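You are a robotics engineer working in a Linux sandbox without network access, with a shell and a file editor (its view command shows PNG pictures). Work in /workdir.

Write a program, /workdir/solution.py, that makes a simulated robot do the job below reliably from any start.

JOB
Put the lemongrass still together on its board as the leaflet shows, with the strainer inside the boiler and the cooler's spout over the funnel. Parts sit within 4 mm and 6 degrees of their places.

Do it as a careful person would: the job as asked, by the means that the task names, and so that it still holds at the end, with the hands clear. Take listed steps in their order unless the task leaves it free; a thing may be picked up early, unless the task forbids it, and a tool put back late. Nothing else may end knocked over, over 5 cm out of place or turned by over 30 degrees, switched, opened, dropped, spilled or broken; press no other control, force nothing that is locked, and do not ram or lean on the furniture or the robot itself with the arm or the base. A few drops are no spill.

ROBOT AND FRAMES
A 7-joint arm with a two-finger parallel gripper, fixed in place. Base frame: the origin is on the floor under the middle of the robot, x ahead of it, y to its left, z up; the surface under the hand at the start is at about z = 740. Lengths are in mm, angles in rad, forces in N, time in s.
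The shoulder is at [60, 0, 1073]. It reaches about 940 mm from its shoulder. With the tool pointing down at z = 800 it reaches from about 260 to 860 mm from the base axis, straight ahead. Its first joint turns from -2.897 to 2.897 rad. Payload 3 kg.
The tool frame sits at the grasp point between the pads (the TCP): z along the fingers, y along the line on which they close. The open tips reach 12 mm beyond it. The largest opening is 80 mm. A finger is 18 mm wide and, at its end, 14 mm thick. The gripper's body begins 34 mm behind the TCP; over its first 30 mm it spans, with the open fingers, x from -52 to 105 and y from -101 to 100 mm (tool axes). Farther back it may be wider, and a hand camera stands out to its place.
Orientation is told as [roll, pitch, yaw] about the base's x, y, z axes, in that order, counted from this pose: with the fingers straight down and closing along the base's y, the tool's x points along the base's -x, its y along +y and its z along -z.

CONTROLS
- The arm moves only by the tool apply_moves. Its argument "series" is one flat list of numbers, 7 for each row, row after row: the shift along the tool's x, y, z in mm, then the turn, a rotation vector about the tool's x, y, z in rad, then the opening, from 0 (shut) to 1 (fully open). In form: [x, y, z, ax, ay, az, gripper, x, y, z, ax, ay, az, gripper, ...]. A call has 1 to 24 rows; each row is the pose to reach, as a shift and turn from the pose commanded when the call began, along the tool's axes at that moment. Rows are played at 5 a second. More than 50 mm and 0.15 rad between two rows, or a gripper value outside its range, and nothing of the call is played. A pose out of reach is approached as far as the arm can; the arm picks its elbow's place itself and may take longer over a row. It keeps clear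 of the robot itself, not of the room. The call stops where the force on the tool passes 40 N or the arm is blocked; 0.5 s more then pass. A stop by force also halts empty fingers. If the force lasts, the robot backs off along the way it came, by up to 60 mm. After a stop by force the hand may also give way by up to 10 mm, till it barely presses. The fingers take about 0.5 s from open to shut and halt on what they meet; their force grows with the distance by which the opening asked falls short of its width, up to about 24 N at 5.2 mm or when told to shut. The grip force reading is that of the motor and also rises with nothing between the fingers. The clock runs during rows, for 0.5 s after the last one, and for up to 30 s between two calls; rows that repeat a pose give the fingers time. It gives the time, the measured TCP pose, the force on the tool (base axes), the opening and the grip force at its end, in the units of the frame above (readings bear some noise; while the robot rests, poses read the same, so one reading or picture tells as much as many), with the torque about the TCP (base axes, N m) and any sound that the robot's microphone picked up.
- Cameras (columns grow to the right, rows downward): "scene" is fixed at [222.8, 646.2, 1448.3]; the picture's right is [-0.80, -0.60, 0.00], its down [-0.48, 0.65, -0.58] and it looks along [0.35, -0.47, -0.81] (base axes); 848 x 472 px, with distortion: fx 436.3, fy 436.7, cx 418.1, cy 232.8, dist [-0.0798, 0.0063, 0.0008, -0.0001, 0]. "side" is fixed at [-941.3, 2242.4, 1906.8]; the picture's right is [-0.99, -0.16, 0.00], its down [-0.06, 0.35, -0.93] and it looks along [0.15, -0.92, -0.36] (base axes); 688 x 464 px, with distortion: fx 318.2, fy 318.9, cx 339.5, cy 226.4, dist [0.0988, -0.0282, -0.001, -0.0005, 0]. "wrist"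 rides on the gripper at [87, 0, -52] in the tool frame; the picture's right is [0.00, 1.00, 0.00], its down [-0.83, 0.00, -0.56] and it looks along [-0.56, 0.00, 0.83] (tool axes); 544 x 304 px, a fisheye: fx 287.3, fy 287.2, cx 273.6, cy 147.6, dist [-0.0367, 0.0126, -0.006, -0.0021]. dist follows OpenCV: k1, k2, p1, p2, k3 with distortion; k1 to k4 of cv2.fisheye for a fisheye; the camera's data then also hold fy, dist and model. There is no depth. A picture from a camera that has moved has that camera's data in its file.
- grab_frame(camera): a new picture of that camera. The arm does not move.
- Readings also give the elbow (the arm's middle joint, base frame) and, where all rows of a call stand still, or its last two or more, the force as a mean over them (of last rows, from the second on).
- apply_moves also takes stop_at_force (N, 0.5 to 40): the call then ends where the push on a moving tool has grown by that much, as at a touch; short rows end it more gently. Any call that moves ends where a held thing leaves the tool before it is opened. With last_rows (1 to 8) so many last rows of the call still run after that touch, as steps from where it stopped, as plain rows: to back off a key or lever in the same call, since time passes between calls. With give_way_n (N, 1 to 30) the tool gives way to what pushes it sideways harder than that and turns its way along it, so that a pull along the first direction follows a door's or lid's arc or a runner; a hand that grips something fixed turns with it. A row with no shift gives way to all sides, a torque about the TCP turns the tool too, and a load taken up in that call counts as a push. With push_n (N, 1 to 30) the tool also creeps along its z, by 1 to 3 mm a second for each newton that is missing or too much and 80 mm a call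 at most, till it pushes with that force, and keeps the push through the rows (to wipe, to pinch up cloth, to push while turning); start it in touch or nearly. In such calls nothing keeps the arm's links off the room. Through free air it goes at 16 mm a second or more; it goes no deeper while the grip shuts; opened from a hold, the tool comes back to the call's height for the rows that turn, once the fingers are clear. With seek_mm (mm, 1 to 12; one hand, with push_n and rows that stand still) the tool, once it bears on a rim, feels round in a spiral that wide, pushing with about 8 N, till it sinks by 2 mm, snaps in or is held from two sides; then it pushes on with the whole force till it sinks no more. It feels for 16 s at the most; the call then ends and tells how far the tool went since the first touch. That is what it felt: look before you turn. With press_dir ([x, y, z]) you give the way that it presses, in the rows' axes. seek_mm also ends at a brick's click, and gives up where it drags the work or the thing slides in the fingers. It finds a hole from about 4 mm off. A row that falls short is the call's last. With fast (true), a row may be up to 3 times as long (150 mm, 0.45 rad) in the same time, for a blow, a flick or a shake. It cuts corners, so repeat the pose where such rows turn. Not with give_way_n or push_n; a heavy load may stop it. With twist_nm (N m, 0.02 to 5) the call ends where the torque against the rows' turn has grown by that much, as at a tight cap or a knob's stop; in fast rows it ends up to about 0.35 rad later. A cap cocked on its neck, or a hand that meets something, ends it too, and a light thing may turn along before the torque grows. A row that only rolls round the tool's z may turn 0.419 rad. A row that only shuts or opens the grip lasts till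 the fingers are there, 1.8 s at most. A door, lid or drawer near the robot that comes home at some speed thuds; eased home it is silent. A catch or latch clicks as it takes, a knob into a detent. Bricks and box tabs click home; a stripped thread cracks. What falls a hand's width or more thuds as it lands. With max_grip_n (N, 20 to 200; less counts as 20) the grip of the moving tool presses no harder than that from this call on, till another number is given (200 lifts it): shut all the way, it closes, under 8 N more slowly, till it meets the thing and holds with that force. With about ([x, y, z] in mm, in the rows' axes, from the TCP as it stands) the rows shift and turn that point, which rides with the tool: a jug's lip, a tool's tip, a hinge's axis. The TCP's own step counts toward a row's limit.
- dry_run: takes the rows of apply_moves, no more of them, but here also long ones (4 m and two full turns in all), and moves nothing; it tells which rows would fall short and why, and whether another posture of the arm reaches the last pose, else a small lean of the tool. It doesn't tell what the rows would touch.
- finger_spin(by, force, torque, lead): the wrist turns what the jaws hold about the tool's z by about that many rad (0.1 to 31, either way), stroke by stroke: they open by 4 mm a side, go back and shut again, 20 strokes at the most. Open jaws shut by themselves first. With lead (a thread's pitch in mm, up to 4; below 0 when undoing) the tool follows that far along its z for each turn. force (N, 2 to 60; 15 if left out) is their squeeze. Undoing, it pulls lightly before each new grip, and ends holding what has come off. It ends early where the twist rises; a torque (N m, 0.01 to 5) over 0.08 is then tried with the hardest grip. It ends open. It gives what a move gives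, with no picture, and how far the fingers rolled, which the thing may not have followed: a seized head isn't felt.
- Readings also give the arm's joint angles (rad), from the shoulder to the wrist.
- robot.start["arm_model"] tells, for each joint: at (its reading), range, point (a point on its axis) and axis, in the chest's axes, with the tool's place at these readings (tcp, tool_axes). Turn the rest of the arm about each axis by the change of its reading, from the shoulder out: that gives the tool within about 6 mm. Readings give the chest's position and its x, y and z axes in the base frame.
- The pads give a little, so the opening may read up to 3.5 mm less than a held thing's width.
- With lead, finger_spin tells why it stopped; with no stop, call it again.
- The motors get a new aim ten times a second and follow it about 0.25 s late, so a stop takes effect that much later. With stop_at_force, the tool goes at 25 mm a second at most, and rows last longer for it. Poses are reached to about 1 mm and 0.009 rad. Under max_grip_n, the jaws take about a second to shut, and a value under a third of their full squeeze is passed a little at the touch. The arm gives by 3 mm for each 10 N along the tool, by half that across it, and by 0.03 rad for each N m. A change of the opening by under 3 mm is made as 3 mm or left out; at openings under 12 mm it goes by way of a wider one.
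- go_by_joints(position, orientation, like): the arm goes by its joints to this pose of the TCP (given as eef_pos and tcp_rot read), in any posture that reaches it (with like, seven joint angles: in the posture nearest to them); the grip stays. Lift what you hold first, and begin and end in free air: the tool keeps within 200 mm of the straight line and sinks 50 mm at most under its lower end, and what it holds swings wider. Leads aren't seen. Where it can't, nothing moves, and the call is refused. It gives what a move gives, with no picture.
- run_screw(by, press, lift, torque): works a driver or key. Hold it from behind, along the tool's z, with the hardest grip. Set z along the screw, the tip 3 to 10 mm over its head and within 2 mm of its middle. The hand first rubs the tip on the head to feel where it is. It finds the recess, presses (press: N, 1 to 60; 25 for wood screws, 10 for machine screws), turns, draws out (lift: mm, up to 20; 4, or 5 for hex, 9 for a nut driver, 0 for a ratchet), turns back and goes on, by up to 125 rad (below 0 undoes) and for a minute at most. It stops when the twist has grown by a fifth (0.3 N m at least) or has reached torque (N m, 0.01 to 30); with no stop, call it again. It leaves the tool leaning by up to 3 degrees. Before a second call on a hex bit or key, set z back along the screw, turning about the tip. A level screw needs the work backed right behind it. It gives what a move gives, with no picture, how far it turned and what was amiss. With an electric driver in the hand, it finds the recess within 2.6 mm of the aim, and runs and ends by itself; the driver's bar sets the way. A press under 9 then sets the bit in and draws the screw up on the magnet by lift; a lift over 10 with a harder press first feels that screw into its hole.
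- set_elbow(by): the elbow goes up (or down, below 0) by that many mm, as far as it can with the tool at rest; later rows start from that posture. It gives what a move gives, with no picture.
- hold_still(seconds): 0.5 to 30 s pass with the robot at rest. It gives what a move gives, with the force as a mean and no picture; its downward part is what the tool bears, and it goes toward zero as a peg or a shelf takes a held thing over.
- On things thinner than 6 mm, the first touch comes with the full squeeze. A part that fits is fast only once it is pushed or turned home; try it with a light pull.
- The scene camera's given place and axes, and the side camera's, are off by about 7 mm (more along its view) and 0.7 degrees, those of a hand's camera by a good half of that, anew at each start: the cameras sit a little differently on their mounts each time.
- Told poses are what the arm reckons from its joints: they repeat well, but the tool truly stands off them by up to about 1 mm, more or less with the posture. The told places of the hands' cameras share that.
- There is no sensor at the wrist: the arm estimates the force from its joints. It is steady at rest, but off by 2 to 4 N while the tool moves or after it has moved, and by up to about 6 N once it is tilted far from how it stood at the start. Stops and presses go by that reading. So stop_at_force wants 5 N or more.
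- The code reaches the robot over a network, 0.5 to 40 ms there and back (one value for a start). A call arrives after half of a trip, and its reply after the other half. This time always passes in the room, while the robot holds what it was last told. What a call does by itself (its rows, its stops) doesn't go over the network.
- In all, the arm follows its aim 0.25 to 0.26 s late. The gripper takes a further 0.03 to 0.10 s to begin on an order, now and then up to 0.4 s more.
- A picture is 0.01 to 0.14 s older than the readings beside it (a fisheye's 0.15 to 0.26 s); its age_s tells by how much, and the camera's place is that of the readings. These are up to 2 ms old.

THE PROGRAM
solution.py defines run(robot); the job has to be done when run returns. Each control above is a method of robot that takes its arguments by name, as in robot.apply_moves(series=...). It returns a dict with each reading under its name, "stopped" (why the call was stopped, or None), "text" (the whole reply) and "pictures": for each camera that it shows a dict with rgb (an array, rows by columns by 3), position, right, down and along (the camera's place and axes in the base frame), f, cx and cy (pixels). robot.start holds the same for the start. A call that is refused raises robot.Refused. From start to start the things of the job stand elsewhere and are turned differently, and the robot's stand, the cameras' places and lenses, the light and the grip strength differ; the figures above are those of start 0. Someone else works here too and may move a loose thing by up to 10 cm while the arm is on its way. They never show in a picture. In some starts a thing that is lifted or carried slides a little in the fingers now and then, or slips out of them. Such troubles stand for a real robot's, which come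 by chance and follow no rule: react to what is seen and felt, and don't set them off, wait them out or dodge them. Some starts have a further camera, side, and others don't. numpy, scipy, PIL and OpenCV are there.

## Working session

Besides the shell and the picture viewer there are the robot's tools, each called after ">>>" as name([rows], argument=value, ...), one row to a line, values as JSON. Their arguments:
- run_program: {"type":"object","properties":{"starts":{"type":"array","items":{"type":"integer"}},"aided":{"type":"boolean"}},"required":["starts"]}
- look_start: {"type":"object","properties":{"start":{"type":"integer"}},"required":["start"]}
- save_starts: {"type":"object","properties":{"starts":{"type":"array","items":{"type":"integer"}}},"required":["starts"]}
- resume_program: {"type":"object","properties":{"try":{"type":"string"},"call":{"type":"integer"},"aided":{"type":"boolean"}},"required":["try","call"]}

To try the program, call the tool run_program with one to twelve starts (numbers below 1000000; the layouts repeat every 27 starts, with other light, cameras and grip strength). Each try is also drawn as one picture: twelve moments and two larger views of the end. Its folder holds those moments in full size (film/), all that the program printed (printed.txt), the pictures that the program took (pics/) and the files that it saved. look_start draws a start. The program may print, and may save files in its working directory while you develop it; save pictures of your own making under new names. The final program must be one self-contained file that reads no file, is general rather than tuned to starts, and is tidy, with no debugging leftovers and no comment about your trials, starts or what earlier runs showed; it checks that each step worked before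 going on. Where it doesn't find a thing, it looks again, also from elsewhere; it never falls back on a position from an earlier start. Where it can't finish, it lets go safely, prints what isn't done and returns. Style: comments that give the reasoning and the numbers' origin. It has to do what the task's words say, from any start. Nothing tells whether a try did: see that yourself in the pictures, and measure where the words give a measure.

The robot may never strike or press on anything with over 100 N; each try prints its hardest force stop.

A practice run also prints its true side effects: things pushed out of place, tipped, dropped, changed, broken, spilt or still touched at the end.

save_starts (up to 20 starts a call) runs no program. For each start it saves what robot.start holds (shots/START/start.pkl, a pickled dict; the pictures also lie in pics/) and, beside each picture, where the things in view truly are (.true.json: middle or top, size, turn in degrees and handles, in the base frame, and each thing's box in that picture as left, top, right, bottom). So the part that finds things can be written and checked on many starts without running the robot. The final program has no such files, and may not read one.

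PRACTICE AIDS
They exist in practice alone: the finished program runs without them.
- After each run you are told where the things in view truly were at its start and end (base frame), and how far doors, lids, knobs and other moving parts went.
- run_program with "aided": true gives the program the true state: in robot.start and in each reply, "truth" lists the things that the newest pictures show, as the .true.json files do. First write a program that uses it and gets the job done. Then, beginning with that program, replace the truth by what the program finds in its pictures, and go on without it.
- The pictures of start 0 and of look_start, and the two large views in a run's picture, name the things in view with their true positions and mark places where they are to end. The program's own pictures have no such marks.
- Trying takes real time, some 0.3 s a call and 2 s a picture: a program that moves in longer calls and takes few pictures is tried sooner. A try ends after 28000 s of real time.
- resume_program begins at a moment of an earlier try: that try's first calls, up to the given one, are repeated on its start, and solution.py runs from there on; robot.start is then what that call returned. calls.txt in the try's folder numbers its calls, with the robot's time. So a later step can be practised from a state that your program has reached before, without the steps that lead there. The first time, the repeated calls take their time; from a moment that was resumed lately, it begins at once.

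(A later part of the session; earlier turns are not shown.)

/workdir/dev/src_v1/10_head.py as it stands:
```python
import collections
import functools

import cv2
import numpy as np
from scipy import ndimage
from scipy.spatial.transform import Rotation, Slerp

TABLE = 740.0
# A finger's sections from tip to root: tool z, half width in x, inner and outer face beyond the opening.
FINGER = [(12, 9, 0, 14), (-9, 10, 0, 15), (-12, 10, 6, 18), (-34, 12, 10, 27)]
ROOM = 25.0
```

```bash
cd /workdir/runs; cat 018_start12/printed.txt | tail -5; tail -3 018_start12/log.txt; tail -2 018_start12/calls.txt; ls 018_start12; grep "call [0-9]* t .*cost" 018_start24/log.txt | cut -c1-70 | head -8; grep -B3 -A3 "stops so far" 018_start24/log.txt | cut -c1-200; dmesg 2>/dev/null | tail -3; free -m
```

```text
      unwind 15 (-0.4 -0.6 -0.7 2.4 -0.4 1.3 0.3) (-1.0 -0.5 -0.1 2.4 -0.1 1.2 0.0) None
      unwind 23 (0.1 -0.6 0.6 2.4 0.3 1.2 -0.3) (0.5 -0.5 0.2 2.4 0.1 1.2 -0.1) None
survey 38 cpu 27 mount (2.5 -1.0 -1.7) (0.1 -0.2 -0.5) leaf err (7.1 -0.0 -0.0) yaw -1.0 tilt 0/0 cool err (0.8 0.7 -0.0) yaw 0.7 tilt 0/0 pipe err (1.1 0.5 0.1) yaw -0.5 tilt 0/0
37 71.3 s apply_moves
38 71.3 s grab_frame
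calls.txt
film
film.png
log.txt
pics
printed.txt
solution.py
lamp call 40 t 73.7 cost 3.5 lean 0 pitch 0 width 50
stand call 61 t 144.8 cost 1.6 lean 0 pitch 0 width 3
strainer call 145 t 344.8 cost 1.1 lean 0 pitch 0 width 12
strainer call 179 t 409.7 cost 1.1 lean 0 pitch 0 width 12
strainer call 210 t 466.9 cost 1.1 lean 0 pitch 0 width 12
strainer call 274 t 627.1 cost 1.1 lean 0 pitch 0 width 12
strainer call 307 t 687.7 cost 1.1 lean 0 pitch 0 width 12
strainer call 337 t 740.6 cost 1.1 lean 0 pitch 0 width 12
strainer call 210 t 466.9 cost 1.1 lean 0 pitch 0 width 12
   locate 214 strainer True 0.61 moved (-0.2 -0.0 0.0) err (0.9 1.0 0.0) tilt 0/0
   locate 216 strainer True 0.62 moved (-0.4 -0.1 0.0) err (0.5 0.9 0.0) tilt 0/0
      call 219 t 485.7 stops so far: 1, the hardest at 40 N|stopped in row 1: the force on the tool passed its limit at 40 N (the readings are from after F [0.5, 0.2, 3.7] w 16.8
   lose 219 strainer err (0.5 0.9 0.0) tilt 0/0
      call 220 t 487.0 stops so far: 1, the hardest at 40 N F [0.4, 0.2, 3.6] w 30.0
      call 221 t 489.6 stops so far: 1, the hardest at 40 N F [-1.3, 0.5, 2.7] w 30.0
TROUBLE 221 the strainer could not be taken: things are not where they were (219.7 708.7 876.0)
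      call 222 t 490.7 stops so far: 1, the hardest at 40 N F [0.8, 0.2, 2.2] w 30.0
      call 223 t 494.6 stops so far: 1, the hardest at 40 N F [-0.6, 1.2, 0.1] w 30.0
      call 224 t 498.3 stops so far: 1, the hardest at 40 N F [-1.2, 0.9, 3.2] w 79.6
      call 225 t 502.2 stops so far: 1, the hardest at 40 N F [-1.1, 1.3, 3.8] w 79.6
      call 227 t 505.2 stops so far: 1, the hardest at 40 N F [0.8, -0.4, 2.6] w 79.6
      unwind 228 (0.9 -0.7 -0.8 2.4 -0.5 1.3 0.4) (0.2 -0.5 -0.2 2.4 -0.1 1.2 0.1) None
      call 229 t 510.3 stops so far: 1, the hardest at 40 N F [0.5, 0.4, 3.1] w 79.6
      call 231 t 513.1 stops so far: 1, the hardest at 40 N F [0.7, -1.5, 4.0] w 79.6
      call 233 t 515.9 stops so far: 1, the hardest at 40 N F [-0.3, -0.5, 3.9] w 79.6
      call 235 t 518.6 stops so far: 1, the hardest at 40 N F [0.2, 0.9, 4.5] w 79.6
      call 237 t 522.3 stops so far: 1, the hardest at 40 N F [-3.1, -0.2, 4.0] w 79.6
      call 238 t 525.6 stops so far: 1, the hardest at 40 N F [-0.3, 0.5, 2.8] w 79.6
      call 240 t 529.6 stops so far: 1, the hardest at 40 N F [0.9, 1.5, 3.1] w 79.6
      call 242 t 532.8 stops so far: 1, the hardest at 40 N F [-2.5, 0.9, 2.0] w 79.6
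      call 244 t 535.9 stops so far: 1, the hardest at 40 N F [0.2, 2.1, 2.9] w 79.6
      call 246 t 539.9 stops so far: 1, the hardest at 40 N F [-0.2, -0.6, 2.0] w 79.6
   locate 247 board True 0.64 moved (0.1 -0.1 0.0) err (0.7 0.5 0.1) yaw -0.3 tilt 0/0
   examine 247 lamp True 0.65 misfit 0.1 0.0 err (0.6 0.2 0.1) tilt 0/0
      call 248 t 551.5 stops so far: 1, the hardest at 40 N F [0.1, -0.7, 3.3] w 79.6
      call 249 t 555.5 stops so far: 1, the hardest at 40 N F [0.5, -1.5, 2.9] w 79.6
      call 250 t 559.4 stops so far: 1, the hardest at 40 N F [0.7, -0.6, 3.7] w 79.6
      call 252 t 562.5 stops so far: 1, the hardest at 40 N F [0.4, -1.1, 2.1] w 79.6
      call 253 t 565.7 stops so far: 1, the hardest at 40 N F [-3.2, -0.7, 1.8] w 79.6
      call 255 t 568.8 stops so far: 1, the hardest at 40 N F [1.6, -1.0, 1.4] w 79.6
      call 256 t 572.0 stops so far: 1, the hardest at 40 N F [-0.6, 0.2, 0.4] w 79.6
      call 258 t 576.5 stops so far: 1, the hardest at 40 N F [0.5, 1.7, 2.2] w 79.6
   seek 259 strainer 0.71 err (0.7 1.5 0.0) tilt 0/0
      call 260 t 588.3 stops so far: 1, the hardest at 40 N F [0.3, 0.2, 2.2] w 79.6
      call 261 t 593.2 stops so far: 1, the hardest at 40 N F [0.2, 0.2, 2.3] w 79.6
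      unwind 262 (0.8 -0.6 0.5 2.4 0.3 1.2 -0.2) (1.2 -0.5 0.1 2.4 0.0 1.2 -0.0) None
      call 263 t 599.1 stops so far: 1, the hardest at 40 N F [-2.0, -0.4, 4.3] w 79.6
      call 265 t 603.8 stops so far: 1, the hardest at 40 N F [-2.2, 0.0, 1.2] w 79.6
      call 267 t 608.6 stops so far: 1, the hardest at 40 N F [1.1, -0.7, 3.7] w 79.6
      call 269 t 613.8 stops so far: 1, the hardest at 40 N F [0.6, 0.7, 2.3] w 79.6
      unwind 270 (0.5 -0.6 0.6 2.4 0.3 1.2 -0.3) (1.0 -0.5 0.2 2.4 0.1 1.2 -0.1) None
      call 271 t 619.2 stops so far: 1, the hardest at 40 N F [-0.4, -0.9, 4.8] w 79.6
      call 272 t 623.1 stops so far: 1, the hardest at 40 N F [0.3, -1.3, 4.0] w 79.6
      call 273 t 627.1 stops so far: 1, the hardest at 40 N F [-1.3, 0.2, 5.4] w 79.6
   study 274 stand 0.72 err (0.3 1.3 48.1) tilt 180/0
strainer call 274 t 627.1 cost 1.1 lean 0 pitch 0 width 12
      call 275 t 630.3 stops so far: 1, the hardest at 40 N F [0.2, -2.0, 3.4] w 29.6
   locate 276 strainer True 0.54 moved (-0.6 -0.8 -0.0) err (0.1 0.7 -0.0) tilt 0/0
      call 277 t 631.5 stops so far: 1, the hardest at 40 N F [-0.2, -2.4, 4.3] w 29.6
   locate 278 strainer True 0.54 moved (-0.6 -0.6 -0.0) err (-0.4 0.0 -0.0) tilt 0/0
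      call 279 t 632.9 stops so far: 1, the hardest at 40 N F [-1.3, -0.7, 5.2] w 29.6
      call 280 t 634.4 stops so far: 1, the hardest at 40 N F [-0.2, -0.7, 5.2] w 29.6
      call 281 t 635.8 stops so far: 1, the hardest at 40 N F [0.2, -0.8, 4.7] w 11.7
      call 283 t 637.1 stops so far: 1, the hardest at 40 N F [-1.7, 1.3, 0.8] w 11.7
   hand 284  0.87 slid (0.0 -0.0 0.4) (0.0 -0.1 -0.0) err (0.3 0.0 -0.6) tilt 0/0 w 11.7
   aside
      call 285 t 638.5 stops so far: 1, the hardest at 40 N F [-0.8, -0.1, 3.1] w 11.7
   hand 286  0.90 slid (-0.1 -0.2 -0.2) (-0.0 -0.0 -0.0) err (0.1 0.2 0.2) tilt 0/0 w 11.7
      call 287 t 639.7 stops so far: 1, the hardest at 40 N F [-0.3, -0.5, 4.1] w 11.7
      call 288 t 641.4 stops so far: 1, the hardest at 40 N F [-0.5, -0.9, 5.2] w 11.7
      call 289 t 644.5 stops so far: 1, the hardest at 40 N|stopped in row 13: force F [0.1, 1.2, 2.5] w 11.7
   lower -0.1
      call 290 t 646.0 stops so far: 1, the hardest at 40 N F [0.3, 1.6, 1.8] w 29.6
      call 291 t 647.1 stops so far: 1, the hardest at 40 N F [-0.3, -2.2, 1.8] w 29.6
      call 292 t 648.6 stops so far: 1, the hardest at 40 N F [0.5, -1.9, 1.5] w 29.6
   locate 293 strainer True 0.59 moved (0.1 0.7 -0.0) err (0.0 0.2 -0.0) tilt 0/0
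   rel (457.9 -190.3 0.0) yaw -8
      call 294 t 655.6 stops so far: 1, the hardest at 40 N F [-0.2, 1.3, 0.4] w 80.0
      call 295 t 660.5 stops so far: 1, the hardest at 40 N F [1.0, 3.0, 3.2] w 80.0
      call 296 t 665.5 stops so far: 1, the hardest at 40 N F [-0.6, -2.7, 4.9] w 80.0
      call 298 t 668.8 stops so far: 1, the hardest at 40 N F [1.5, 0.5, 0.7] w 80.0
      call 299 t 672.1 stops so far: 1, the hardest at 40 N F [0.4, 1.3, 1.6] w 80.0
      unwind 300 (1.9 -0.6 -0.6 2.4 -0.4 1.3 0.3) (1.4 -0.5 -0.2 2.4 -0.1 1.2 0.1) None
      call 301 t 676.8 stops so far: 1, the hardest at 40 N F [0.6, -1.0, 4.1] w 80.0
      call 303 t 681.4 stops so far: 1, the hardest at 40 N F [1.2, 0.9, 5.2] w 80.0
      call 305 t 684.5 stops so far: 1, the hardest at 40 N F [-2.5, -2.1, 2.5] w 80.0
      call 306 t 687.7 stops so far: 1, the hardest at 40 N F [1.1, -1.0, 3.1] w 80.0
   study 307 stand 0.72 err (0.3 1.0 48.2) tilt 180/0
strainer call 307 t 687.7 cost 1.1 lean 0 pitch 0 width 12
      call 308 t 690.9 stops so far: 1, the hardest at 40 N F [1.5, -0.5, 2.3] w 30.4
   locate 309 strainer True 0.58 moved (0.2 0.1 -0.0) err (0.3 0.3 -0.0) tilt 0/0
      call 310 t 692.1 stops so far: 1, the hardest at 40 N F [-2.0, -1.9, 3.9] w 30.4
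   locate 311 strainer True 0.56 moved (-0.1 -0.1 -0.0) err (0.2 0.1 -0.0) tilt 0/0
      call 312 t 693.5 stops so far: 1, the hardest at 40 N F [1.0, -0.6, 2.6] w 30.4
      call 313 t 695.2 stops so far: 1, the hardest at 40 N F [0.7, -1.3, 6.8] w 30.4
      call 314 t 696.5 stops so far: 1, the hardest at 40 N F [0.8, -1.2, 6.8] w 12.1
      call 316 t 697.9 stops so far: 1, the hardest at 40 N F [-1.0, 0.1, 0.7] w 12.1
   hand 317  0.85 slid (0.1 -0.0 -0.2) (-0.1 0.1 -0.0) err (0.5 -0.7 -0.3) tilt 0/1 w 12.1
   aside
      call 318 t 699.1 stops so far: 1, the hardest at 40 N F [-1.5, -0.6, 3.8] w 12.1
   hand 319  0.88 slid (0.1 0.2 0.3) (-0.0 -0.0 -0.0) err (0.3 0.3 -0.2) tilt 0/1 w 12.1
      call 320 t 700.3 stops so far: 1, the hardest at 40 N F [-1.4, -0.6, 3.7] w 12.1
      call 321 t 702.0 stops so far: 1, the hardest at 40 N F [1.3, 0.7, 4.0] w 12.1
      call 322 t 704.5 stops so far: 1, the hardest at 40 N|stopped in row 10: force F [-2.0, -0.3, 4.4] w 12.1
   lower -0.2
      call 323 t 705.8 stops so far: 1, the hardest at 40 N F [-2.0, 0.3, 3.9] w 30.0
      call 324 t 707.0 stops so far: 1, the hardest at 40 N F [-0.3, -0.3, 2.6] w 30.0
      call 325 t 708.5 stops so far: 1, the hardest at 40 N F [0.2, 1.0, 0.7] w 30.0
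   locate 326 strainer True 0.51 moved (-0.4 1.1 -0.0) err (-0.4 -0.4 -0.0) tilt 0/0
   rel (458.4 -191.2 0.0) yaw -8
      call 327 t 715.4 stops so far: 1, the hardest at 40 N F [-0.2, 1.8, 3.3] w 80.0
      call 328 t 720.3 stops so far: 1, the hardest at 40 N F [0.5, 2.2, 4.1] w 80.0
      call 329 t 725.2 stops so far: 1, the hardest at 40 N F [-1.1, -3.8, 1.8] w 80.0
      call 331 t 729.8 stops so far: 1, the hardest at 40 N F [-0.7, -3.5, 4.2] w 80.0
      call 333 t 734.3 stops so far: 1, the hardest at 40 N F [1.3, -1.6, 2.9] w 80.0
      call 335 t 737.5 stops so far: 1, the hardest at 40 N F [-0.5, -0.3, 3.2] w 80.0
      call 336 t 740.6 stops so far: 1, the hardest at 40 N F [0.1, 1.1, 2.2] w 80.0
   study 337 stand 0.71 err (0.4 1.1 48.2) tilt 180/0
strainer call 337 t 740.6 cost 1.1 lean 0 pitch 0 width 12
      call 338 t 743.7 stops so far: 1, the hardest at 40 N F [0.8, -0.5, 3.8] w 30.4
   locate 339 strainer True 0.61 moved (0.2 0.1 -0.0) err (-0.2 -0.3 -0.0) tilt 0/0
      call 340 t 744.9 stops so far: 1, the hardest at 40 N F [0.7, -2.1, 4.4] w 30.4
   locate 341 strainer True 0.56 moved (0.1 -0.0 -0.0) err (-0.1 -0.3 -0.0) tilt 0/0
      call 342 t 746.4 stops so far: 1, the hardest at 40 N F [0.1, 1.0, 5.7] w 30.4
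      call 343 t 747.9 stops so far: 1, the hardest at 40 N F [-1.3, 1.4, 1.2] w 30.4
      call 344 t 749.2 stops so far: 1, the hardest at 40 N F [-1.4, 2.4, 2.4] w 11.3
      call 346 t 750.6 stops so far: 1, the hardest at 40 N F [-1.3, 0.1, 1.6] w 11.3
   hand 347  0.90 slid (-0.0 0.1 -0.1) (0.0 -0.1 0.0) err (-0.3 -0.1 -0.3) tilt 0/0 w 11.3
   aside
      call 348 t 751.8 stops so far: 1, the hardest at 40 N F [-1.6, 1.1, 0.2] w 11.3
      call 349 t 752.9 stops so far: 1, the hardest at 40 N F [-2.3, 1.1, 5.7] w 11.3
   hand 350  0.88 slid (0.0 0.1 0.1) (0.0 0.1 -0.0) err (-0.4 -0.8 -0.3) tilt 0/0 w 11.3
      call 351 t 754.1 stops so far: 1, the hardest at 40 N F [-2.4, 1.1, 5.6] w 11.3
      call 352 t 755.8 stops so far: 1, the hardest at 40 N F [-1.0, -0.5, 4.4] w 11.3
      call 353 t 758.4 stops so far: 1, the hardest at 40 N|stopped in row 10: force F [-1.3, 1.8, 4.2] w 11.3
   lower -0.2
      call 354 t 759.7 stops so far: 1, the hardest at 40 N F [-1.2, 2.1, 3.6] w 30.4
      call 355 t 760.8 stops so far: 1, the hardest at 40 N F [-0.2, -0.1, -0.1] w 30.4
      call 356 t 762.3 stops so far: 1, the hardest at 40 N F [-0.1, 0.5, 2.8] w 30.4
   locate 357 strainer True 0.59 moved (0.1 0.8 -0.0) err (0.1 -0.7 -0.0) tilt 0/0
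   rel (458.4 -191.2 0.0) yaw -7
      call 358 t 769.0 stops so far: 1, the hardest at 40 N F [-0.6, 1.1, 4.7] w 80.0
      call 359 t 774.0 stops so far: 1, the hardest at 40 N F [-0.5, 0.3, 2.2] w 80.0
      call 360 t 778.9 stops so far: 1, the hardest at 40 N F [-1.4, -2.7, 3.3] w 80.0
      call 362 t 782.3 stops so far: 1, the hardest at 40 N F [-1.2, 1.4, 2.9] w 80.0
      call 363 t 785.6 stops so far: 1, the hardest at 40 N F [0.1, 0.0, 2.2] w 80.0
      call 364 t 788.7 stops so far: 1, the hardest at 40 N F [-0.2, -1.5, 3.2] w 80.0
      call 366 t 791.7 stops so far: 1, the hardest at 40 N F [0.2, -0.2, 1.9] w 80.0
      call 367 t 795.0 stops so far: 1, the hardest at 40 N F [-0.7, 0.0, 3.7] w 80.0
      call 369 t 798.4 stops so far: 1, the hardest at 40 N F [-1.7, 0.8, 2.4] w 80.0
      unwind 370 (1.8 -0.6 -0.6 2.4 -0.3 1.2 0.3) (1.3 -0.5 -0.2 2.4 -0.1 1.2 0.1) None
      call 371 t 804.2 stops so far: 1, the hardest at 40 N F [-0.7, -1.5, 5.4] w 80.0
      call 372 t 808.5 stops so far: 1, the hardest at 40 N F [-0.5, 0.6, 3.4] w 80.0
   study 373 stand 0.70 err (0.4 1.0 48.2) tilt 180/0
strainer call 373 t 808.5 cost 1.1 lean 0 pitch 0 width 12
      call 374 t 811.5 stops so far: 1, the hardest at 40 N F [1.2, -1.1, 3.4] w 30.4
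   locate 375 strainer True 0.59 moved (0.1 0.1 -0.0) err (0.1 -0.5 -0.0) tilt 0/0
      call 376 t 812.8 stops so far: 1, the hardest at 40 N F [0.2, -0.3, 2.2] w 30.4
   locate 377 strainer True 0.55 moved (-0.1 -0.0 0.0) err (0.0 -0.6 -0.0) tilt 0/0
      call 378 t 814.2 stops so far: 1, the hardest at 40 N F [-0.5, 0.3, 2.5] w 30.4
      call 379 t 815.9 stops so far: 1, the hardest at 40 N F [-1.4, -0.8, 3.4] w 30.4
      call 380 t 817.2 stops so far: 1, the hardest at 40 N F [-0.1, -0.2, 3.8] w 12.1
      call 382 t 818.6 stops so far: 1, the hardest at 40 N F [-1.5, -0.5, 1.5] w 12.1
   hand 383  0.85 slid (-0.0 -0.1 -0.2) (-0.0 0.0 0.0) err (-0.1 -0.3 0.0) tilt 0/0 w 12.1
   aside
      call 384 t 819.8 stops so far: 1, the hardest at 40 N F [-0.3, 0.5, 3.1] w 12.1
   hand 385  0.89 slid (0.0 -0.0 0.0) (0.0 0.0 -0.1) err (-0.3 -0.4 0.5) tilt 0/0 w 12.1
      call 386 t 821.0 stops so far: 1, the hardest at 40 N F [-0.2, 0.7, 3.9] w 12.1
      call 387 t 822.9 stops so far: 1, the hardest at 40 N F [0.8, 0.5, 4.1] w 12.1
      call 388 t 825.4 stops so far: 1, the hardest at 40 N|stopped in row 10: force F [0.1, 0.0, 3.2] w 12.1
   lower 0.3
      call 389 t 826.8 stops so far: 1, the hardest at 40 N F [0.2, 0.2, 2.9] w 30.0
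      call 390 t 827.9 stops so far: 1, the hardest at 40 N F [0.1, 0.0, 0.9] w 30.0
      call 391 t 829.4 stops so far: 1, the hardest at 40 N F [0.4, 0.4, 1.8] w 30.0
   locate 392 strainer True 0.58 moved (0.1 0.2 -0.0) err (0.1 -0.3 -0.0) tilt 0/0
   rel (457.9 -190.3 0.0) yaw -6
      call 393 t 836.0 stops so far: 1, the hardest at 40 N F [-1.0, 3.6, 3.6] w 80.0
      call 394 t 840.9 stops so far: 1, the hardest at 40 N F [0.7, -0.3, 2.0] w 80.0
      call 395 t 845.8 stops so far: 1, the hardest at 40 N F [-0.1, -0.8, 3.1] w 80.0
      call 397 t 849.2 stops so far: 1, the hardest at 40 N F [-0.3, 0.9, 2.9] w 80.0
      call 398 t 852.5 stops so far: 1, the hardest at 40 N F [0.2, -0.4, 5.2] w 80.0
      unwind 399 (2.1 -0.7 -0.8 2.4 -0.5 1.3 0.5) (1.5 -0.5 -0.3 2.4 -0.2 1.2 0.1) None
      call 400 t 857.1 stops so far: 1, the hardest at 40 N F [0.7, -2.0, 4.1] w 80.0
< truncated lines 196-1023 >
... at 40 N F [0.1, 0.4, 4.3] w 11.7
      call 1230 t 2339.3 stops so far: 1, the hardest at 40 N|stopped in row 9: force F [-1.3, -1.8, 6.9] w 11.7
   lower 0.1
      call 1231 t 2340.4 stops so far: 1, the hardest at 40 N F [-1.1, -1.6, 6.6] w 29.6
      call 1232 t 2341.5 stops so far: 1, the hardest at 40 N F [1.0, 0.7, 0.5] w 29.6
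      call 1233 t 2343.0 stops so far: 1, the hardest at 40 N F [2.7, 0.8, 1.5] w 29.6
   locate 1234 strainer True 0.56 moved (0.1 0.0 -0.0) err (0.0 0.5 -0.0) tilt 0/0
   rel (457.5 -189.4 0.0) yaw -2
      call 1235 t 2350.0 stops so far: 1, the hardest at 40 N F [-0.2, 0.8, 1.0] w 80.0
      call 1236 t 2354.9 stops so far: 1, the hardest at 40 N F [1.6, 0.2, 3.6] w 80.0
      call 1237 t 2359.8 stops so far: 1, the hardest at 40 N F [1.0, -3.4, 3.4] w 80.0
      call 1239 t 2363.2 stops so far: 1, the hardest at 40 N F [0.6, 0.6, 2.3] w 80.0
      call 1240 t 2366.5 stops so far: 1, the hardest at 40 N F [0.0, 2.5, 2.6] w 80.0
      call 1241 t 2369.7 stops so far: 1, the hardest at 40 N F [-2.0, 0.8, 5.4] w 80.0
      call 1243 t 2372.6 stops so far: 1, the hardest at 40 N F [-0.1, 2.6, 2.3] w 80.0
      call 1244 t 2376.0 stops so far: 1, the hardest at 40 N F [1.6, -1.4, 3.8] w 80.0
      call 1246 t 2379.3 stops so far: 1, the hardest at 40 N F [0.6, 0.2, 2.8] w 80.0
      unwind 1247 (1.8 -0.6 -0.5 2.4 -0.3 1.2 0.3) (1.3 -0.5 -0.2 2.4 -0.1 1.2 0.1) None
      call 1248 t 2385.1 stops so far: 1, the hardest at 40 N F [-0.1, -1.9, 3.3] w 80.0
      call 1249 t 2389.4 stops so far: 1, the hardest at 40 N F [-0.5, -2.3, 3.8] w 80.0
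   study 1250 stand 0.70 err (0.4 1.1 48.2) tilt 180/0
strainer call 1250 t 2389.4 cost 1.1 lean 0 pitch 0 width 12
      call 1251 t 2392.7 stops so far: 1, the hardest at 40 N F [2.3, -1.8, 2.7] w 30.0
   locate 1252 strainer True 0.57 moved (0.0 0.1 -0.0) err (0.1 0.7 -0.0) tilt 0/0
      call 1253 t 2393.9 stops so far: 1, the hardest at 40 N F [-0.2, -0.3, 7.1] w 30.0
   locate 1254 strainer True 0.54 moved (0.2 -0.1 -0.0) err (0.3 0.5 -0.0) tilt 0/0
      call 1255 t 2395.3 stops so far: 1, the hardest at 40 N F [1.8, -1.0, 3.0] w 30.0
      call 1256 t 2397.0 stops so far: 1, the hardest at 40 N F [-1.6, 0.1, 4.5] w 30.0
      call 1257 t 2398.4 stops so far: 1, the hardest at 40 N F [-0.2, 0.0, 4.1] w 12.1
      call 1259 t 2399.7 stops so far: 1, the hardest at 40 N F [0.6, 0.7, 2.1] w 12.1
   hand 1260  0.90 slid (0.1 -0.2 -0.1) (0.1 0.0 0.0) err (-0.1 -0.2 0.3) tilt 0/0 w 12.1
   aside
      call 1261 t 2401.0 stops so far: 1, the hardest at 40 N F [-0.4, 0.5, 2.8] w 12.1
   hand 1262  0.88 slid (-0.2 0.1 -0.1) (0.1 0.1 0.1) err (-0.1 -0.3 -0.1) tilt 0/0 w 12.1
      call 1263 t 2402.1 stops so far: 1, the hardest at 40 N F [-0.5, -0.6, 5.3] w 12.1
      call 1264 t 2403.8 stops so far: 1, the hardest at 40 N F [2.4, 0.8, 3.8] w 12.1
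      call 1265 t 2406.4 stops so far: 1, the hardest at 40 N|stopped in row 10: force F [-0.2, -0.5, 3.4] w 12.1
   lower 0.1
      call 1266 t 2407.5 stops so far: 1, the hardest at 40 N F [-0.3, -0.2, 3.1] w 30.0
      call 1267 t 2408.6 stops so far: 1, the hardest at 40 N F [-0.1, 0.9, -0.3] w 30.0
      call 1268 t 2410.1 stops so far: 1, the hardest at 40 N F [0.8, 1.8, 1.8] w 30.0
   locate 1269 strainer True 0.57 moved (-0.4 0.6 -0.0) err (-0.5 0.1 -0.0) tilt 0/0
   rel (457.9 -190.3 0.0) yaw -3
      call 1270 t 2416.9 stops so far: 1, the hardest at 40 N F [0.1, 1.3, 4.2] w 79.6
      call 1271 t 2421.8 stops so far: 1, the hardest at 40 N F [0.5, -0.5, 2.9] w 79.6
      call 1272 t 2426.7 stops so far: 1, the hardest at 40 N F [-1.2, -0.4, 2.3] w 79.6
      call 1274 t 2430.1 stops so far: 1, the hardest at 40 N F [0.4, 0.4, 2.0] w 79.6
      call 1275 t 2433.4 stops so far: 1, the hardest at 40 N F [1.5, 0.6, 1.8] w 79.6
      unwind 1276 (2.1 -0.7 -0.8 2.4 -0.5 1.3 0.5) (1.5 -0.5 -0.3 2.4 -0.2 1.2 0.1) None
      call 1277 t 2438.1 stops so far: 1, the hardest at 40 N F [0.5, -1.5, 3.6] w 79.6
      call 1279 t 2442.6 stops so far: 1, the hardest at 40 N F [1.2, -1.4, 3.5] w 79.6
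      call 1281 t 2445.8 stops so far: 1, the hardest at 40 N F [-0.3, -1.3, 3.6] w 79.6
      call 1282 t 2448.9 stops so far: 1, the hardest at 40 N F [-0.2, -2.6, 4.6] w 79.6
   study 1283 stand 0.70 err (0.5 0.9 48.2) tilt 180/0
strainer call 1283 t 2448.9 cost 1.1 lean 0 pitch 0 width 12
      call 1284 t 2452.1 stops so far: 1, the hardest at 40 N F [-0.1, -1.0, 2.2] w 29.6
   locate 1285 strainer True 0.59 moved (0.2 0.0 -0.0) err (-0.3 0.1 -0.0) tilt 0/0
      call 1286 t 2453.3 stops so far: 1, the hardest at 40 N F [-0.7, 1.1, 3.9] w 29.6
   locate 1287 strainer True 0.59 moved (0.1 -0.1 -0.0) err (-0.2 -0.0 -0.0) tilt 0/0
      call 1288 t 2454.7 stops so far: 1, the hardest at 40 N F [0.7, 2.5, 2.9] w 29.6
      call 1289 t 2456.5 stops so far: 1, the hardest at 40 N F [-0.1, -0.6, 3.3] w 29.6
      call 1290 t 2457.8 stops so far: 1, the hardest at 40 N F [0.3, 0.2, 3.9] w 12.1
      call 1292 t 2459.2 stops so far: 1, the hardest at 40 N F [-0.7, 0.2, 2.0] w 12.1
   hand 1293  0.86 slid (0.1 0.1 0.4) (0.0 0.0 0.0) err (0.0 -0.1 0.4) tilt 0/0 w 12.1
   aside
      call 1294 t 2460.4 stops so far: 1, the hardest at 40 N F [-2.0, -0.4, 1.5] w 12.1
      call 1295 t 2461.5 stops so far: 1, the hardest at 40 N F [1.4, -0.9, 3.6] w 12.1
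   hand 1296  0.84 slid (-0.1 -0.1 -0.2) (0.1 0.0 -0.2) err (-0.1 -0.7 -0.1) tilt 0/0 w 12.1
      call 1297 t 2462.7 stops so far: 1, the hardest at 40 N F [1.3, -0.9, 3.6] w 12.1
      call 1298 t 2464.4 stops so far: 1, the hardest at 40 N F [1.4, 0.2, 3.9] w 12.1
      call 1299 t 2467.0 stops so far: 1, the hardest at 40 N|stopped in row 10: force F [-1.2, 0.3, 2.5] w 12.1
   lower 0.0
      call 1300 t 2468.3 stops so far: 1, the hardest at 40 N F [-1.0, 0.8, 1.6] w 30.0
      call 1301 t 2469.5 stops so far: 1, the hardest at 40 N F [-0.7, -0.7, 3.1] w 30.0
      call 1302 t 2471.0 stops so far: 1, the hardest at 40 N F [1.0, 0.8, 3.2] w 30.0
   locate 1303 strainer True 0.60 moved (-0.1 0.5 -0.0) err (-0.2 0.0 -0.0) tilt 0/0
   rel (457.9 -190.3 0.0) yaw -2
      call 1304 t 2477.7 stops so far: 1, the hardest at 40 N F [0.3, 1.2, 1.4] w 79.6
      call 1305 t 2482.6 stops so far: 1, the hardest at 40 N F [-0.2, 0.8, 1.7] w 79.6
      call 1306 t 2487.6 stops so far: 1, the hardest at 40 N F [0.1, -2.1, 0.9] w 79.6
      call 1308 t 2490.9 stops so far: 1, the hardest at 40 N F [-2.0, 0.8, 2.9] w 79.6
      call 1309 t 2494.2 stops so far: 1, the hardest at 40 N F [1.2, 0.7, 2.4] w 79.6
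      call 1310 t 2497.4 stops so far: 1, the hardest at 40 N F [-0.1, -1.6, 5.4] w 79.6
      call 1312 t 2500.3 stops so far: 1, the hardest at 40 N F [1.0, -0.4, 1.4] w 79.6
      call 1313 t 2503.7 stops so far: 1, the hardest at 40 N F [-0.7, -0.8, 4.6] w 79.6
      call 1315 t 2507.0 stops so far: 1, the hardest at 40 N F [-1.3, 0.9, 1.1] w 79.6
      unwind 1316 (1.8 -0.6 -0.5 2.4 -0.3 1.2 0.3) (1.3 -0.5 -0.2 2.4 -0.1 1.2 0.1) None
      call 1317 t 2512.8 stops so far: 1, the hardest at 40 N F [-2.5, -0.8, 3.2] w 79.6
      call 1318 t 2517.1 stops so far: 1, the hardest at 40 N F [-0.9, -2.0, 5.2] w 79.6
   study 1319 stand 0.69 err (0.3 1.1 48.2) tilt 180/0
strainer call 1319 t 2517.1 cost 1.1 lean 0 pitch 0 width 12
      call 1320 t 2520.3 stops so far: 1, the hardest at 40 N F [-0.2, -1.8, 2.8] w 29.6
   locate 1321 strainer True 0.55 moved (-0.0 -0.2 -0.0) err (-0.2 -0.2 -0.0) tilt 0/0
      call 1322 t 2521.5 stops so far: 1, the hardest at 40 N F [-0.5, 0.3, 4.5] w 29.6
   locate 1323 strainer True 0.58 moved (0.1 0.2 -0.0) err (-0.0 0.0 -0.0) tilt 0/0
      call 1324 t 2522.9 stops so far: 1, the hardest at 40 N F [-0.6, -1.0, 4.3] w 29.6
      call 1325 t 2524.4 stops so far: 1, the hardest at 40 N F [0.5, -1.5, 3.2] w 29.6
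      call 1326 t 2525.8 stops so far: 1, the hardest at 40 N F [0.3, -1.2, 3.2] w 11.7
      call 1328 t 2527.2 stops so far: 1, the hardest at 40 N F [-1.2, -0.4, 1.5] w 11.7
   hand 1329  0.85 slid (0.1 -0.0 0.4) (-0.0 0.0 -0.0) err (0.1 0.5 -0.4) tilt 0/0 w 11.7
   aside
      call 1330 t 2528.4 stops so far: 1, the hardest at 40 N F [0.3, 1.1, 2.2] w 11.7
   hand 1331  0.87 slid (0.0 -0.1 0.1) (0.1 -0.0 0.1) err (0.1 0.5 -0.6) tilt 0/0 w 11.7
      call 1332 t 2529.5 stops so far: 1, the hardest at 40 N F [0.3, 1.1, 2.2] w 11.7
      call 1333 t 2531.4 stops so far: 1, the hardest at 40 N F [0.6, -0.3, 5.3] w 11.7
      call 1334 t 2533.9 stops so far: 1, the hardest at 40 N|stopped in row 9: force F [-1.2, 0.5, 6.4] w 11.7
   lower -0.2
      call 1335 t 2535.2 stops so far: 1, the hardest at 40 N F [-1.1, 0.4, 5.7] w 29.6
      call 1336 t 2536.3 stops so far: 1, the hardest at 40 N F [0.8, 0.5, 1.0] w 29.6
      call 1337 t 2537.8 stops so far: 1, the hardest at 40 N F [-0.8, -1.0, 0.8] w 29.6
   locate 1338 strainer True 0.59 moved (-0.4 0.3 -0.0) err (-0.5 -0.2 -0.0) tilt 0/0
   rel (457.9 -190.3 0.0) yaw -2
      call 1339 t 2544.7 stops so far: 1, the hardest at 40 N F [0.6, 0.9, 2.6] w 80.0
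      call 1340 t 2549.6 stops so far: 1, the hardest at 40 N F [1.5, -0.1, 1.6] w 80.0
      call 1341 t 2554.5 stops so far: 1, the hardest at 40 N F [-0.9, -3.5, 3.9] w 80.0
      call 1343 t 2557.9 stops so far: 1, the hardest at 40 N F [-3.0, 1.7, -0.1] w 80.0
      call 1344 t 2561.2 stops so far: 1, the hardest at 40 N F [-0.9, -0.1, 0.9] w 80.0
      unwind 1345 (2.1 -0.7 -0.8 2.4 -0.5 1.3 0.4) (1.5 -0.5 -0.3 2.4 -0.2 1.2 0.1) None
      call 1346 t 2566.1 stops so far: 1, the hardest at 40 N F [-1.1, -1.4, 2.6] w 80.0
      call 1348 t 2570.6 stops so far: 1, the hardest at 40 N F [1.3, 0.3, 4.8] w 80.0
      call 1350 t 2573.8 stops so far: 1, the hardest at 40 N F [-1.3, -1.0, 2.0] w 80.0
      call 1351 t 2576.9 stops so far: 1, the hardest at 40 N F [-0.8, 1.0, 2.3] w 80.0
   study 1352 stand 0.71 err (0.4 1.1 48.2) tilt 180/0
strainer call 1352 t 2576.9 cost 1.1 lean 0 pitch 0 width 12
      call 1353 t 2580.2 stops so far: 1, the hardest at 40 N F [-0.5, 0.3, 3.2] w 30.0
   locate 1354 strainer True 0.61 moved (0.4 0.0 -0.0) err (-0.1 -0.2 -0.0) tilt 0/0
      call 1355 t 2581.4 stops so far: 1, the hardest at 40 N F [-0.8, -0.5, 6.2] w 30.0
   locate 1356 strainer True 0.57 moved (-0.2 -0.1 -0.0) err (-0.3 -0.3 -0.0) tilt 0/0
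      call 1357 t 2582.8 stops so far: 1, the hardest at 40 N F [-0.8, -0.3, 3.8] w 30.0
      call 1358 t 2584.5 stops so far: 1, the hardest at 40 N F [0.4, 0.8, 6.3] w 30.0
      call 1359 t 2585.8 stops so far: 1, the hardest at 40 N F [0.4, -0.2, 6.3] w 12.1
      call 1361 t 2587.2 stops so far: 1, the hardest at 40 N F [-1.5, -1.5, -0.1] w 12.1
   hand 1362  0.88 slid (0.1 0.2 0.2) (0.0 -0.1 -0.0) err (-0.5 -0.5 -0.3) tilt 0/0 w 12.1
   aside
      call 1363 t 2588.4 stops so far: 1, the hardest at 40 N F [-1.7, 1.1, 3.9] w 12.1
   hand 1364  0.88 slid (0.2 -0.1 -0.2) (0.0 0.1 0.0) err (0.1 -0.0 0.2) tilt 0/0 w 12.1
      call 1365 t 2589.6 stops so far: 1, the hardest at 40 N F [0.7, 1.6, 3.7] w 12.1
      call 1366 t 2591.6 stops so far: 1, the hardest at 40 N F [-1.5, -1.7, 3.5] w 12.1
      call 1367 t 2594.1 stops so far: 1, the hardest at 40 N|stopped in row 10: force F [0.4, -0.5, 4.8] w 12.1
   lower -0.1
      call 1368 t 2595.2 stops so far: 1, the hardest at 40 N F [0.3, -0.7, 4.5] w 30.0
      call 1369 t 2596.3 stops so far: 1, the hardest at 40 N F [0.2, 2.6, 1.4] w 30.0
      call 1370 t 2597.8 stops so far: 1, the hardest at 40 N F [0.1, 1.8, 2.0] w 30.0
   locate 1371 strainer True 0.58 moved (-0.3 0.4 -0.0) err (-0.4 -0.1 -0.0) tilt 0/0
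   rel (457.9 -190.3 0.0) yaw -2
      call 1372 t 2605.1 stops so far: 1, the hardest at 40 N F [-0.9, -0.3, 3.7] w 80.0
      call 1373 t 2610.0 stops so far: 1, the hardest at 40 N F [0.0, 0.9, 3.0] w 80.0
      call 1374 t 2614.9 stops so far: 1, the hardest at 40 N F [-2.1, -2.3, 3.0] w 80.0
      call 1376 t 2618.3 stops so far: 1, the hardest at 40 N F [-0.9, -1.4, 1.9] w 80.0
      call 1377 t 2621.6 stops so far: 1, the hardest at 40 N F [1.3, -1.0, 2.2] w 80.0
      call 1378 t 2624.5 stops so far: 1, the hardest at 40 N F [-0.1, 0.7, 2.6] w 80.0
      call 1380 t 2627.5 stops so far: 1, the hardest at 40 N F [1.9, -0.7, 2.6] w 80.0
      call 1381 t 2630.8 stops so far: 1, the hardest at 40 N F [0.3, -0.4, 2.5] w 80.0
      call 1383 t 2634.2 stops so far: 1, the hardest at 40 N F [-0.6, 1.6, 2.0] w 80.0
      unwind 1384 (1.8 -0.6 -0.5 2.4 -0.3 1.2 0.3) (1.4 -0.5 -0.2 2.4 -0.1 1.2 0.1) None
      call 1385 t 2639.9 stops so far: 1, the hardest at 40 N F [-0.3, -0.9, 4.0] w 80.0
      call 1386 t 2644.2 stops so far: 1, the hardest at 40 N F [-0.5, 0.6, 3.9] w 80.0
   study 1387 stand 0.72 err (0.4 1.0 48.1) tilt 180/0
strainer call 1387 t 2644.2 cost 1.1 lean 0 pitch 0 width 12
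      call 1388 t 2647.4 stops so far: 1, the hardest at 40 N F [-0.8, 0.8, 0.2] w 30.4
   locate 1389 strainer True 0.56 moved (0.1 -0.3 -0.0) err (-0.3 -0.4 -0.0) tilt 0/0
      call 1390 t 2648.7 stops so far: 1, the hardest at 40 N F [-2.3, -0.1, 4.6] w 30.4
   locate 1391 strainer True 0.57 moved (0.1 0.4 -0.0) err (-0.2 0.0 -0.0) tilt 0/0
      call 1392 t 2650.1 stops so far: 1, the hardest at 40 N F [-0.2, -1.5, 2.5] w 30.4
      call 1393 t 2651.6 stops so far: 1, the hardest at 40 N F [0.4, 1.1, 5.6] w 30.4
      call 1394 t 2652.9 stops so far: 1, the hardest at 40 N F [0.9, -0.1, 2.8] w 11.3
      call 1396 t 2654.3 stops so far: 1, the hardest at 40 N F [-0.5, 0.0, 2.9] w 11.3
   hand 1397  0.87 slid (-0.0 0.2 -0.2) (0.1 0.1 0.1) err (-0.0 -0.2 0.1) tilt 0/0 w 11.3
   aside
      call 1398 t 2655.5 stops so far: 1, the hardest at 40 N F [0.6, -0.1, 3.0] w 11.3
   hand 1399  0.84 slid (0.1 -0.2 -0.2) (-0.1 0.0 -0.0) err (-0.2 -0.6 0.7) tilt 0/0 w 11.3
      call 1400 t 2656.7 stops so far: 1, the hardest at 40 N F [0.7, -0.1, 3.0] w 11.3
      call 1401 t 2658.4 stops so far: 1, the hardest at 40 N F [-0.3, 0.5, 4.0] w 11.3
      call 1402 t 2660.9 stops so far: 1, the hardest at 40 N|stopped in row 10: force F [-0.1, 0.9, 4.7] w 11.3
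   lower 0.1
      call 1403 t 2662.2 stops so far: 1, the hardest at 40 N F [-0.4, 1.9, 4.4] w 30.4
      call 1404 t 2663.3 stops so far: 1, the hardest at 40 N F [-1.0, 1.1, 1.3] w 30.4
      call 1405 t 2664.8 stops so far: 1, the hardest at 40 N F [-0.5, -0.2, 2.2] w 30.4
   locate 1406 strainer True 0.60 moved (-0.2 0.4 -0.0) err (-0.2 -0.0 -0.0) tilt 0/0
   rel (457.9 -190.3 0.0) yaw -2
      call 1407 t 2669.2 stops so far: 1, the hardest at 40 N F [-1.4, 2.0, 3.1] w 30.4
      call 1408 t 2673.6 stops so far: 1, the hardest at 40 N F [-0.9, -0.1, 2.6] w 30.4
final lamp 0.1 stan 408.0 boil 302.5 stra 398.0 dome 205.9 bott 333.4 funn 262.1 cool 447.9 pipe 168.2 ther 135.5
end 1 t 2673.6 cpu 202
               total        used        free      shared  buff/cache   available
Mem:            3984         349        3362          13         498        3635
Swap:              0           0           0
```

```bash
cd /workdir; ls; wc -l src/*.py dev/*.py dev/*.sh; cat src/10_head.py src/30_parts.py
```

```text
dev
pics
runs
shots
solution.py
src
start0
viz
    19 src/10_head.py
   221 src/20_shapes.py
    86 src/30_parts.py
   213 src/40_vision.py
   175 src/45_find.py
   189 src/50_arm.py
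   157 src/60_plan.py
   273 src/70_scene.py
   303 src/80_job.py
    54 dev/base.py
    12 dev/cache_surveys.py
    32 dev/calib_sift.py
    19 dev/cam.py
    36 dev/colours.py
    10 dev/crops.py
     4 dev/ed.py
    89 dev/explore1.py
    87 dev/explore2.py
    34 dev/layouts.py
    51 dev/lib.py
    54 dev/measure.py
    17 dev/mont.py
    21 dev/mosaic.py
    31 dev/side.py
    11 dev/slides.py
    59 dev/t_aided.py
    25 dev/t_arm.py
     7 dev/t_az.py
    13 dev/t_c.py
    16 dev/t_hand.py
     7 dev/t_leaf.py
    10 dev/t_like.py
    24 dev/t_model.py
    12 dev/t_moves.py
    20 dev/t_notice.py
    20 dev/t_plan.py
    20 dev/t_prop.py
    82 dev/t_run.py
     7 dev/t_table.py
    35 dev/t_ver.py
    16 dev/why.py
     3 dev/build.sh
     3 dev/sum.sh
  2577 total
"""Put the lemongrass still together on its board.

The wrist camera finds every thing by fitting its known shape to the edges in a few pictures.
Each part is taken, carried low over the table, lined up with its seat in one picture that
shows both, and lowered until it bears.  Whatever has moved or fallen is sought and taken anew.
"""

import collections
import functools
import itertools

import cv2
import numpy as np
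from scipy import ndimage
from scipy.spatial.transform import Rotation, Slerp

TABLE = 740.0  # height of the table's top
# A finger's sections from tip to root: tool z, half width in x, inner and outer face beyond the opening.
FINGER = [(12, 9, 0, 14), (-9, 10, 0, 15), (-12, 10, 6, 18), (-34, 12, 10, 27)]

# ----------------------------------------------------------------------------
# The kit.  Outlines are (radius, height), measured on the parts from pictures.
# ----------------------------------------------------------------------------

HEARTH, PILLAR, COASTER = -85.0, 40.0, 112.0  # along the board: steel ring, cooler's cup, brass ring
LEG, SOCKET = 62.5, -40.7                     # along the pipe: its legs, the thermometer's socket

SHAPES = {
    "board": Shape(
        Slab((300, 130, 18), pose((0, 0, 9))),
        Turned([(27, 18), (43.5, 18), (42.4, 24), (27, 24)], HEARTH),
        Turned([(0, 18), (22, 18), (14, 28), (14, 95), (32.4, 95), (32.5, 117.6), (29.4, 117.6), (28.2, 116.2),
                (28.2, 99.5), (0, 99.5)], PILLAR),
        Turned([(21.5, 18), (25, 18), (25, 23), (21.5, 23)], COASTER)),
    "lamp": Shape(Turned([(0, 0), (24.7, 0), (24.8, 20.3), (19, 23.6), (9, 23.6), (9, 28.5), (3, 28.5), (3, 35), (0, 35)])),
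    "stand": Shape(Turned([(45, 0), (48, 0), (48, 48), (45, 48)])),
    "boiler": Shape(Turned([(0, 0), (40.8, 0), (52.3, 11.5), (56, 27.8), (51.3, 43.3), (45, 50), (30, 57.6), (34, 57.6),
                            (34, 61.6), (27.6, 61.6), (27.5, 80), (24.5, 80), (24.5, 3), (0, 3)])),
    "strainer": Shape(Turned([(0, 0), (20, 0), (22.5, 3), (22.5, 39.5), (27, 39.5), (27, 42), (6, 42), (6, 62),
                              (0, 62)])),
    "dome": Shape(Turned([(0, 0), (33, 0), (32.6, 19), (38.5, 26.8), (41.2, 38), (37.4, 48.5), (26.4, 56.5), (12, 62.8),
                          (12, 82), (8.5, 82), (6.7, 80), (6.7, 66), (0, 66)])),
    "bottle": Shape(Turned([(0, 0), (19.5, 0), (19.5, 32.7), (17, 37.6), (14, 39.7), (9.3, 40.7), (9.5, 58), (6.4, 58),
                            (5.5, 56.5), (5.5, 30), (0, 30)])),
    "funnel": Shape(Turned([(0, 0), (3.6, 0), (3.6, 13), (20, 28), (20, 37), (16.8, 37), (16.8, 28), (6.5, 18),
                            (0, 18)])),
    "cooler": Shape(Turned([(0, 0), (26.8, 0), (26.8, 84), (24, 88.5), (12, 88.5), (12, 103), (8.5, 103), (6.8, 101),
                            (6.8, 88), (0, 88)]),
                    Tube([(26, 13), (68, 11), (72, 5)], 2.5)),
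    "pipe": Shape(Tube([(-LEG, 0), (-LEG, 31), (-60, 36.5), (-54, 39), (54, 33), (60, 30.5), (LEG, 25), (LEG, 0)], 5.7),
                  Turned([(0, 33.5), (8, 33.5), (8, 58), (5, 58), (3.8, 56.5), (3.8, 44), (0, 44)], SOCKET)),
    "thermometer": Shape(Turned([(0, 0), (2.6, 0), (2.6, 20), (18, 20), (18, 32), (0, 32)])),
    "block": Shape(Slab((190, 130, 17), pose((0, 0, 8.5)))),
    "leaflet": Shape(Slab((420, 297, 2), pose((0, -29, 133), turn([np.radians(63), 0, 0])))),
}


def hold(height, width, worse=0.0, x=0.0, y=0.0, tilt=0.0):
    """Where the fingers may take a part: a short round band's frame, its width, and what it costs extra."""
    return pose((x, y, height), about(1, tilt)), width, worse


# on: what the part rests on.  seat: where its foot is in that thing's frame.
# rim: how far above its seat it stands if it lands on the seat's edge.
# rise: how far above its seat it is clear of all that it enters, with some 12 mm to spare.
# round: whether any turn about its axis is as good.
Part = collections.namedtuple("Part", "on seat rim rise round holds")
PARTS = {  # in the leaflet's order
    "lamp": Part("board", (HEARTH, 0, 18), 6, 20, True, [hold(15, 49.5)]),
    "stand": Part("board", (HEARTH, 0, 18), 6, 48, True, [hold(40, 3, y=46.5), hold(40, 3, y=-46.5)]),
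    "boiler": Part("stand", (0, 0, 41), 7, 22, True, [hold(72, 55)]),
    "strainer": Part("boiler", (0, 0, 40), 40, 53, True, [hold(53, 12), hold(25, 45, 2)]),
    "dome": Part("boiler", (0, 0, 62), 18, 53, True, [hold(73.5, 24), hold(10, 65.5, 2)]),
    "bottle": Part("board", (COASTER, 0, 18), 5, 20, True, [hold(52, 19), hold(26, 39, 2)]),
    "funnel": Part("bottle", (0, 0, 43), 15, 28, True, [hold(33, 40), hold(6, 7.2, 2)]),
    "cooler": Part("board", (PILLAR, 0, 100), 18, 30, False, [hold(74, 53.6), hold(96.5, 24, 2), hold(50, 53.6, 2)]),
    "pipe": Part("dome", (LEG, 0, 68), 14, 27, False, [hold(36, 11.4, tilt=np.pi / 2), hold(52, 16, 2, x=SOCKET)]),
    "thermometer": Part("pipe", (SOCKET, 0, 46), 12, 25, True, [hold(26, 36), hold(9, 5.2, 2)]),
}
# The part that has to come off before this one can go in or out.
UNDER = {"lamp": "stand", "stand": "boiler", "boiler": "strainer", "strainer": "dome", "dome": "pipe",
         "bottle": "funnel", "funnel": "cooler", "cooler": "pipe", "pipe": "thermometer"}


def is_round(name):
    return name in PARTS and PARTS[name].round


def supports(name):
    return ("dome", "cooler") if name == "pipe" else (PARTS[name].on,)


def seat_of(name, at):
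    """Where a part belongs, given where the things under it are."""
    part = PARTS[name]
    if name == "pipe":  # its legs share out whatever the two necks are off
        dome, cooler = carry(at["dome"], (0, 0, part.seat[2])), carry(at["cooler"], (0, 0, 89))
        return upright(*(dome + cooler) / 2, np.arctan2(*(cooler - dome)[1::-1]))
    return upright(*carry(at[part.on], part.seat), heading(at["board"]))


def misfit(name, place, goal):
    """Distance and angle between two poses of a part, leaving aside a round part's spin."""
    distance, angle = apart(place, goal)
    return distance, lean(inverse(goal) @ place) if is_round(name) else angle
```

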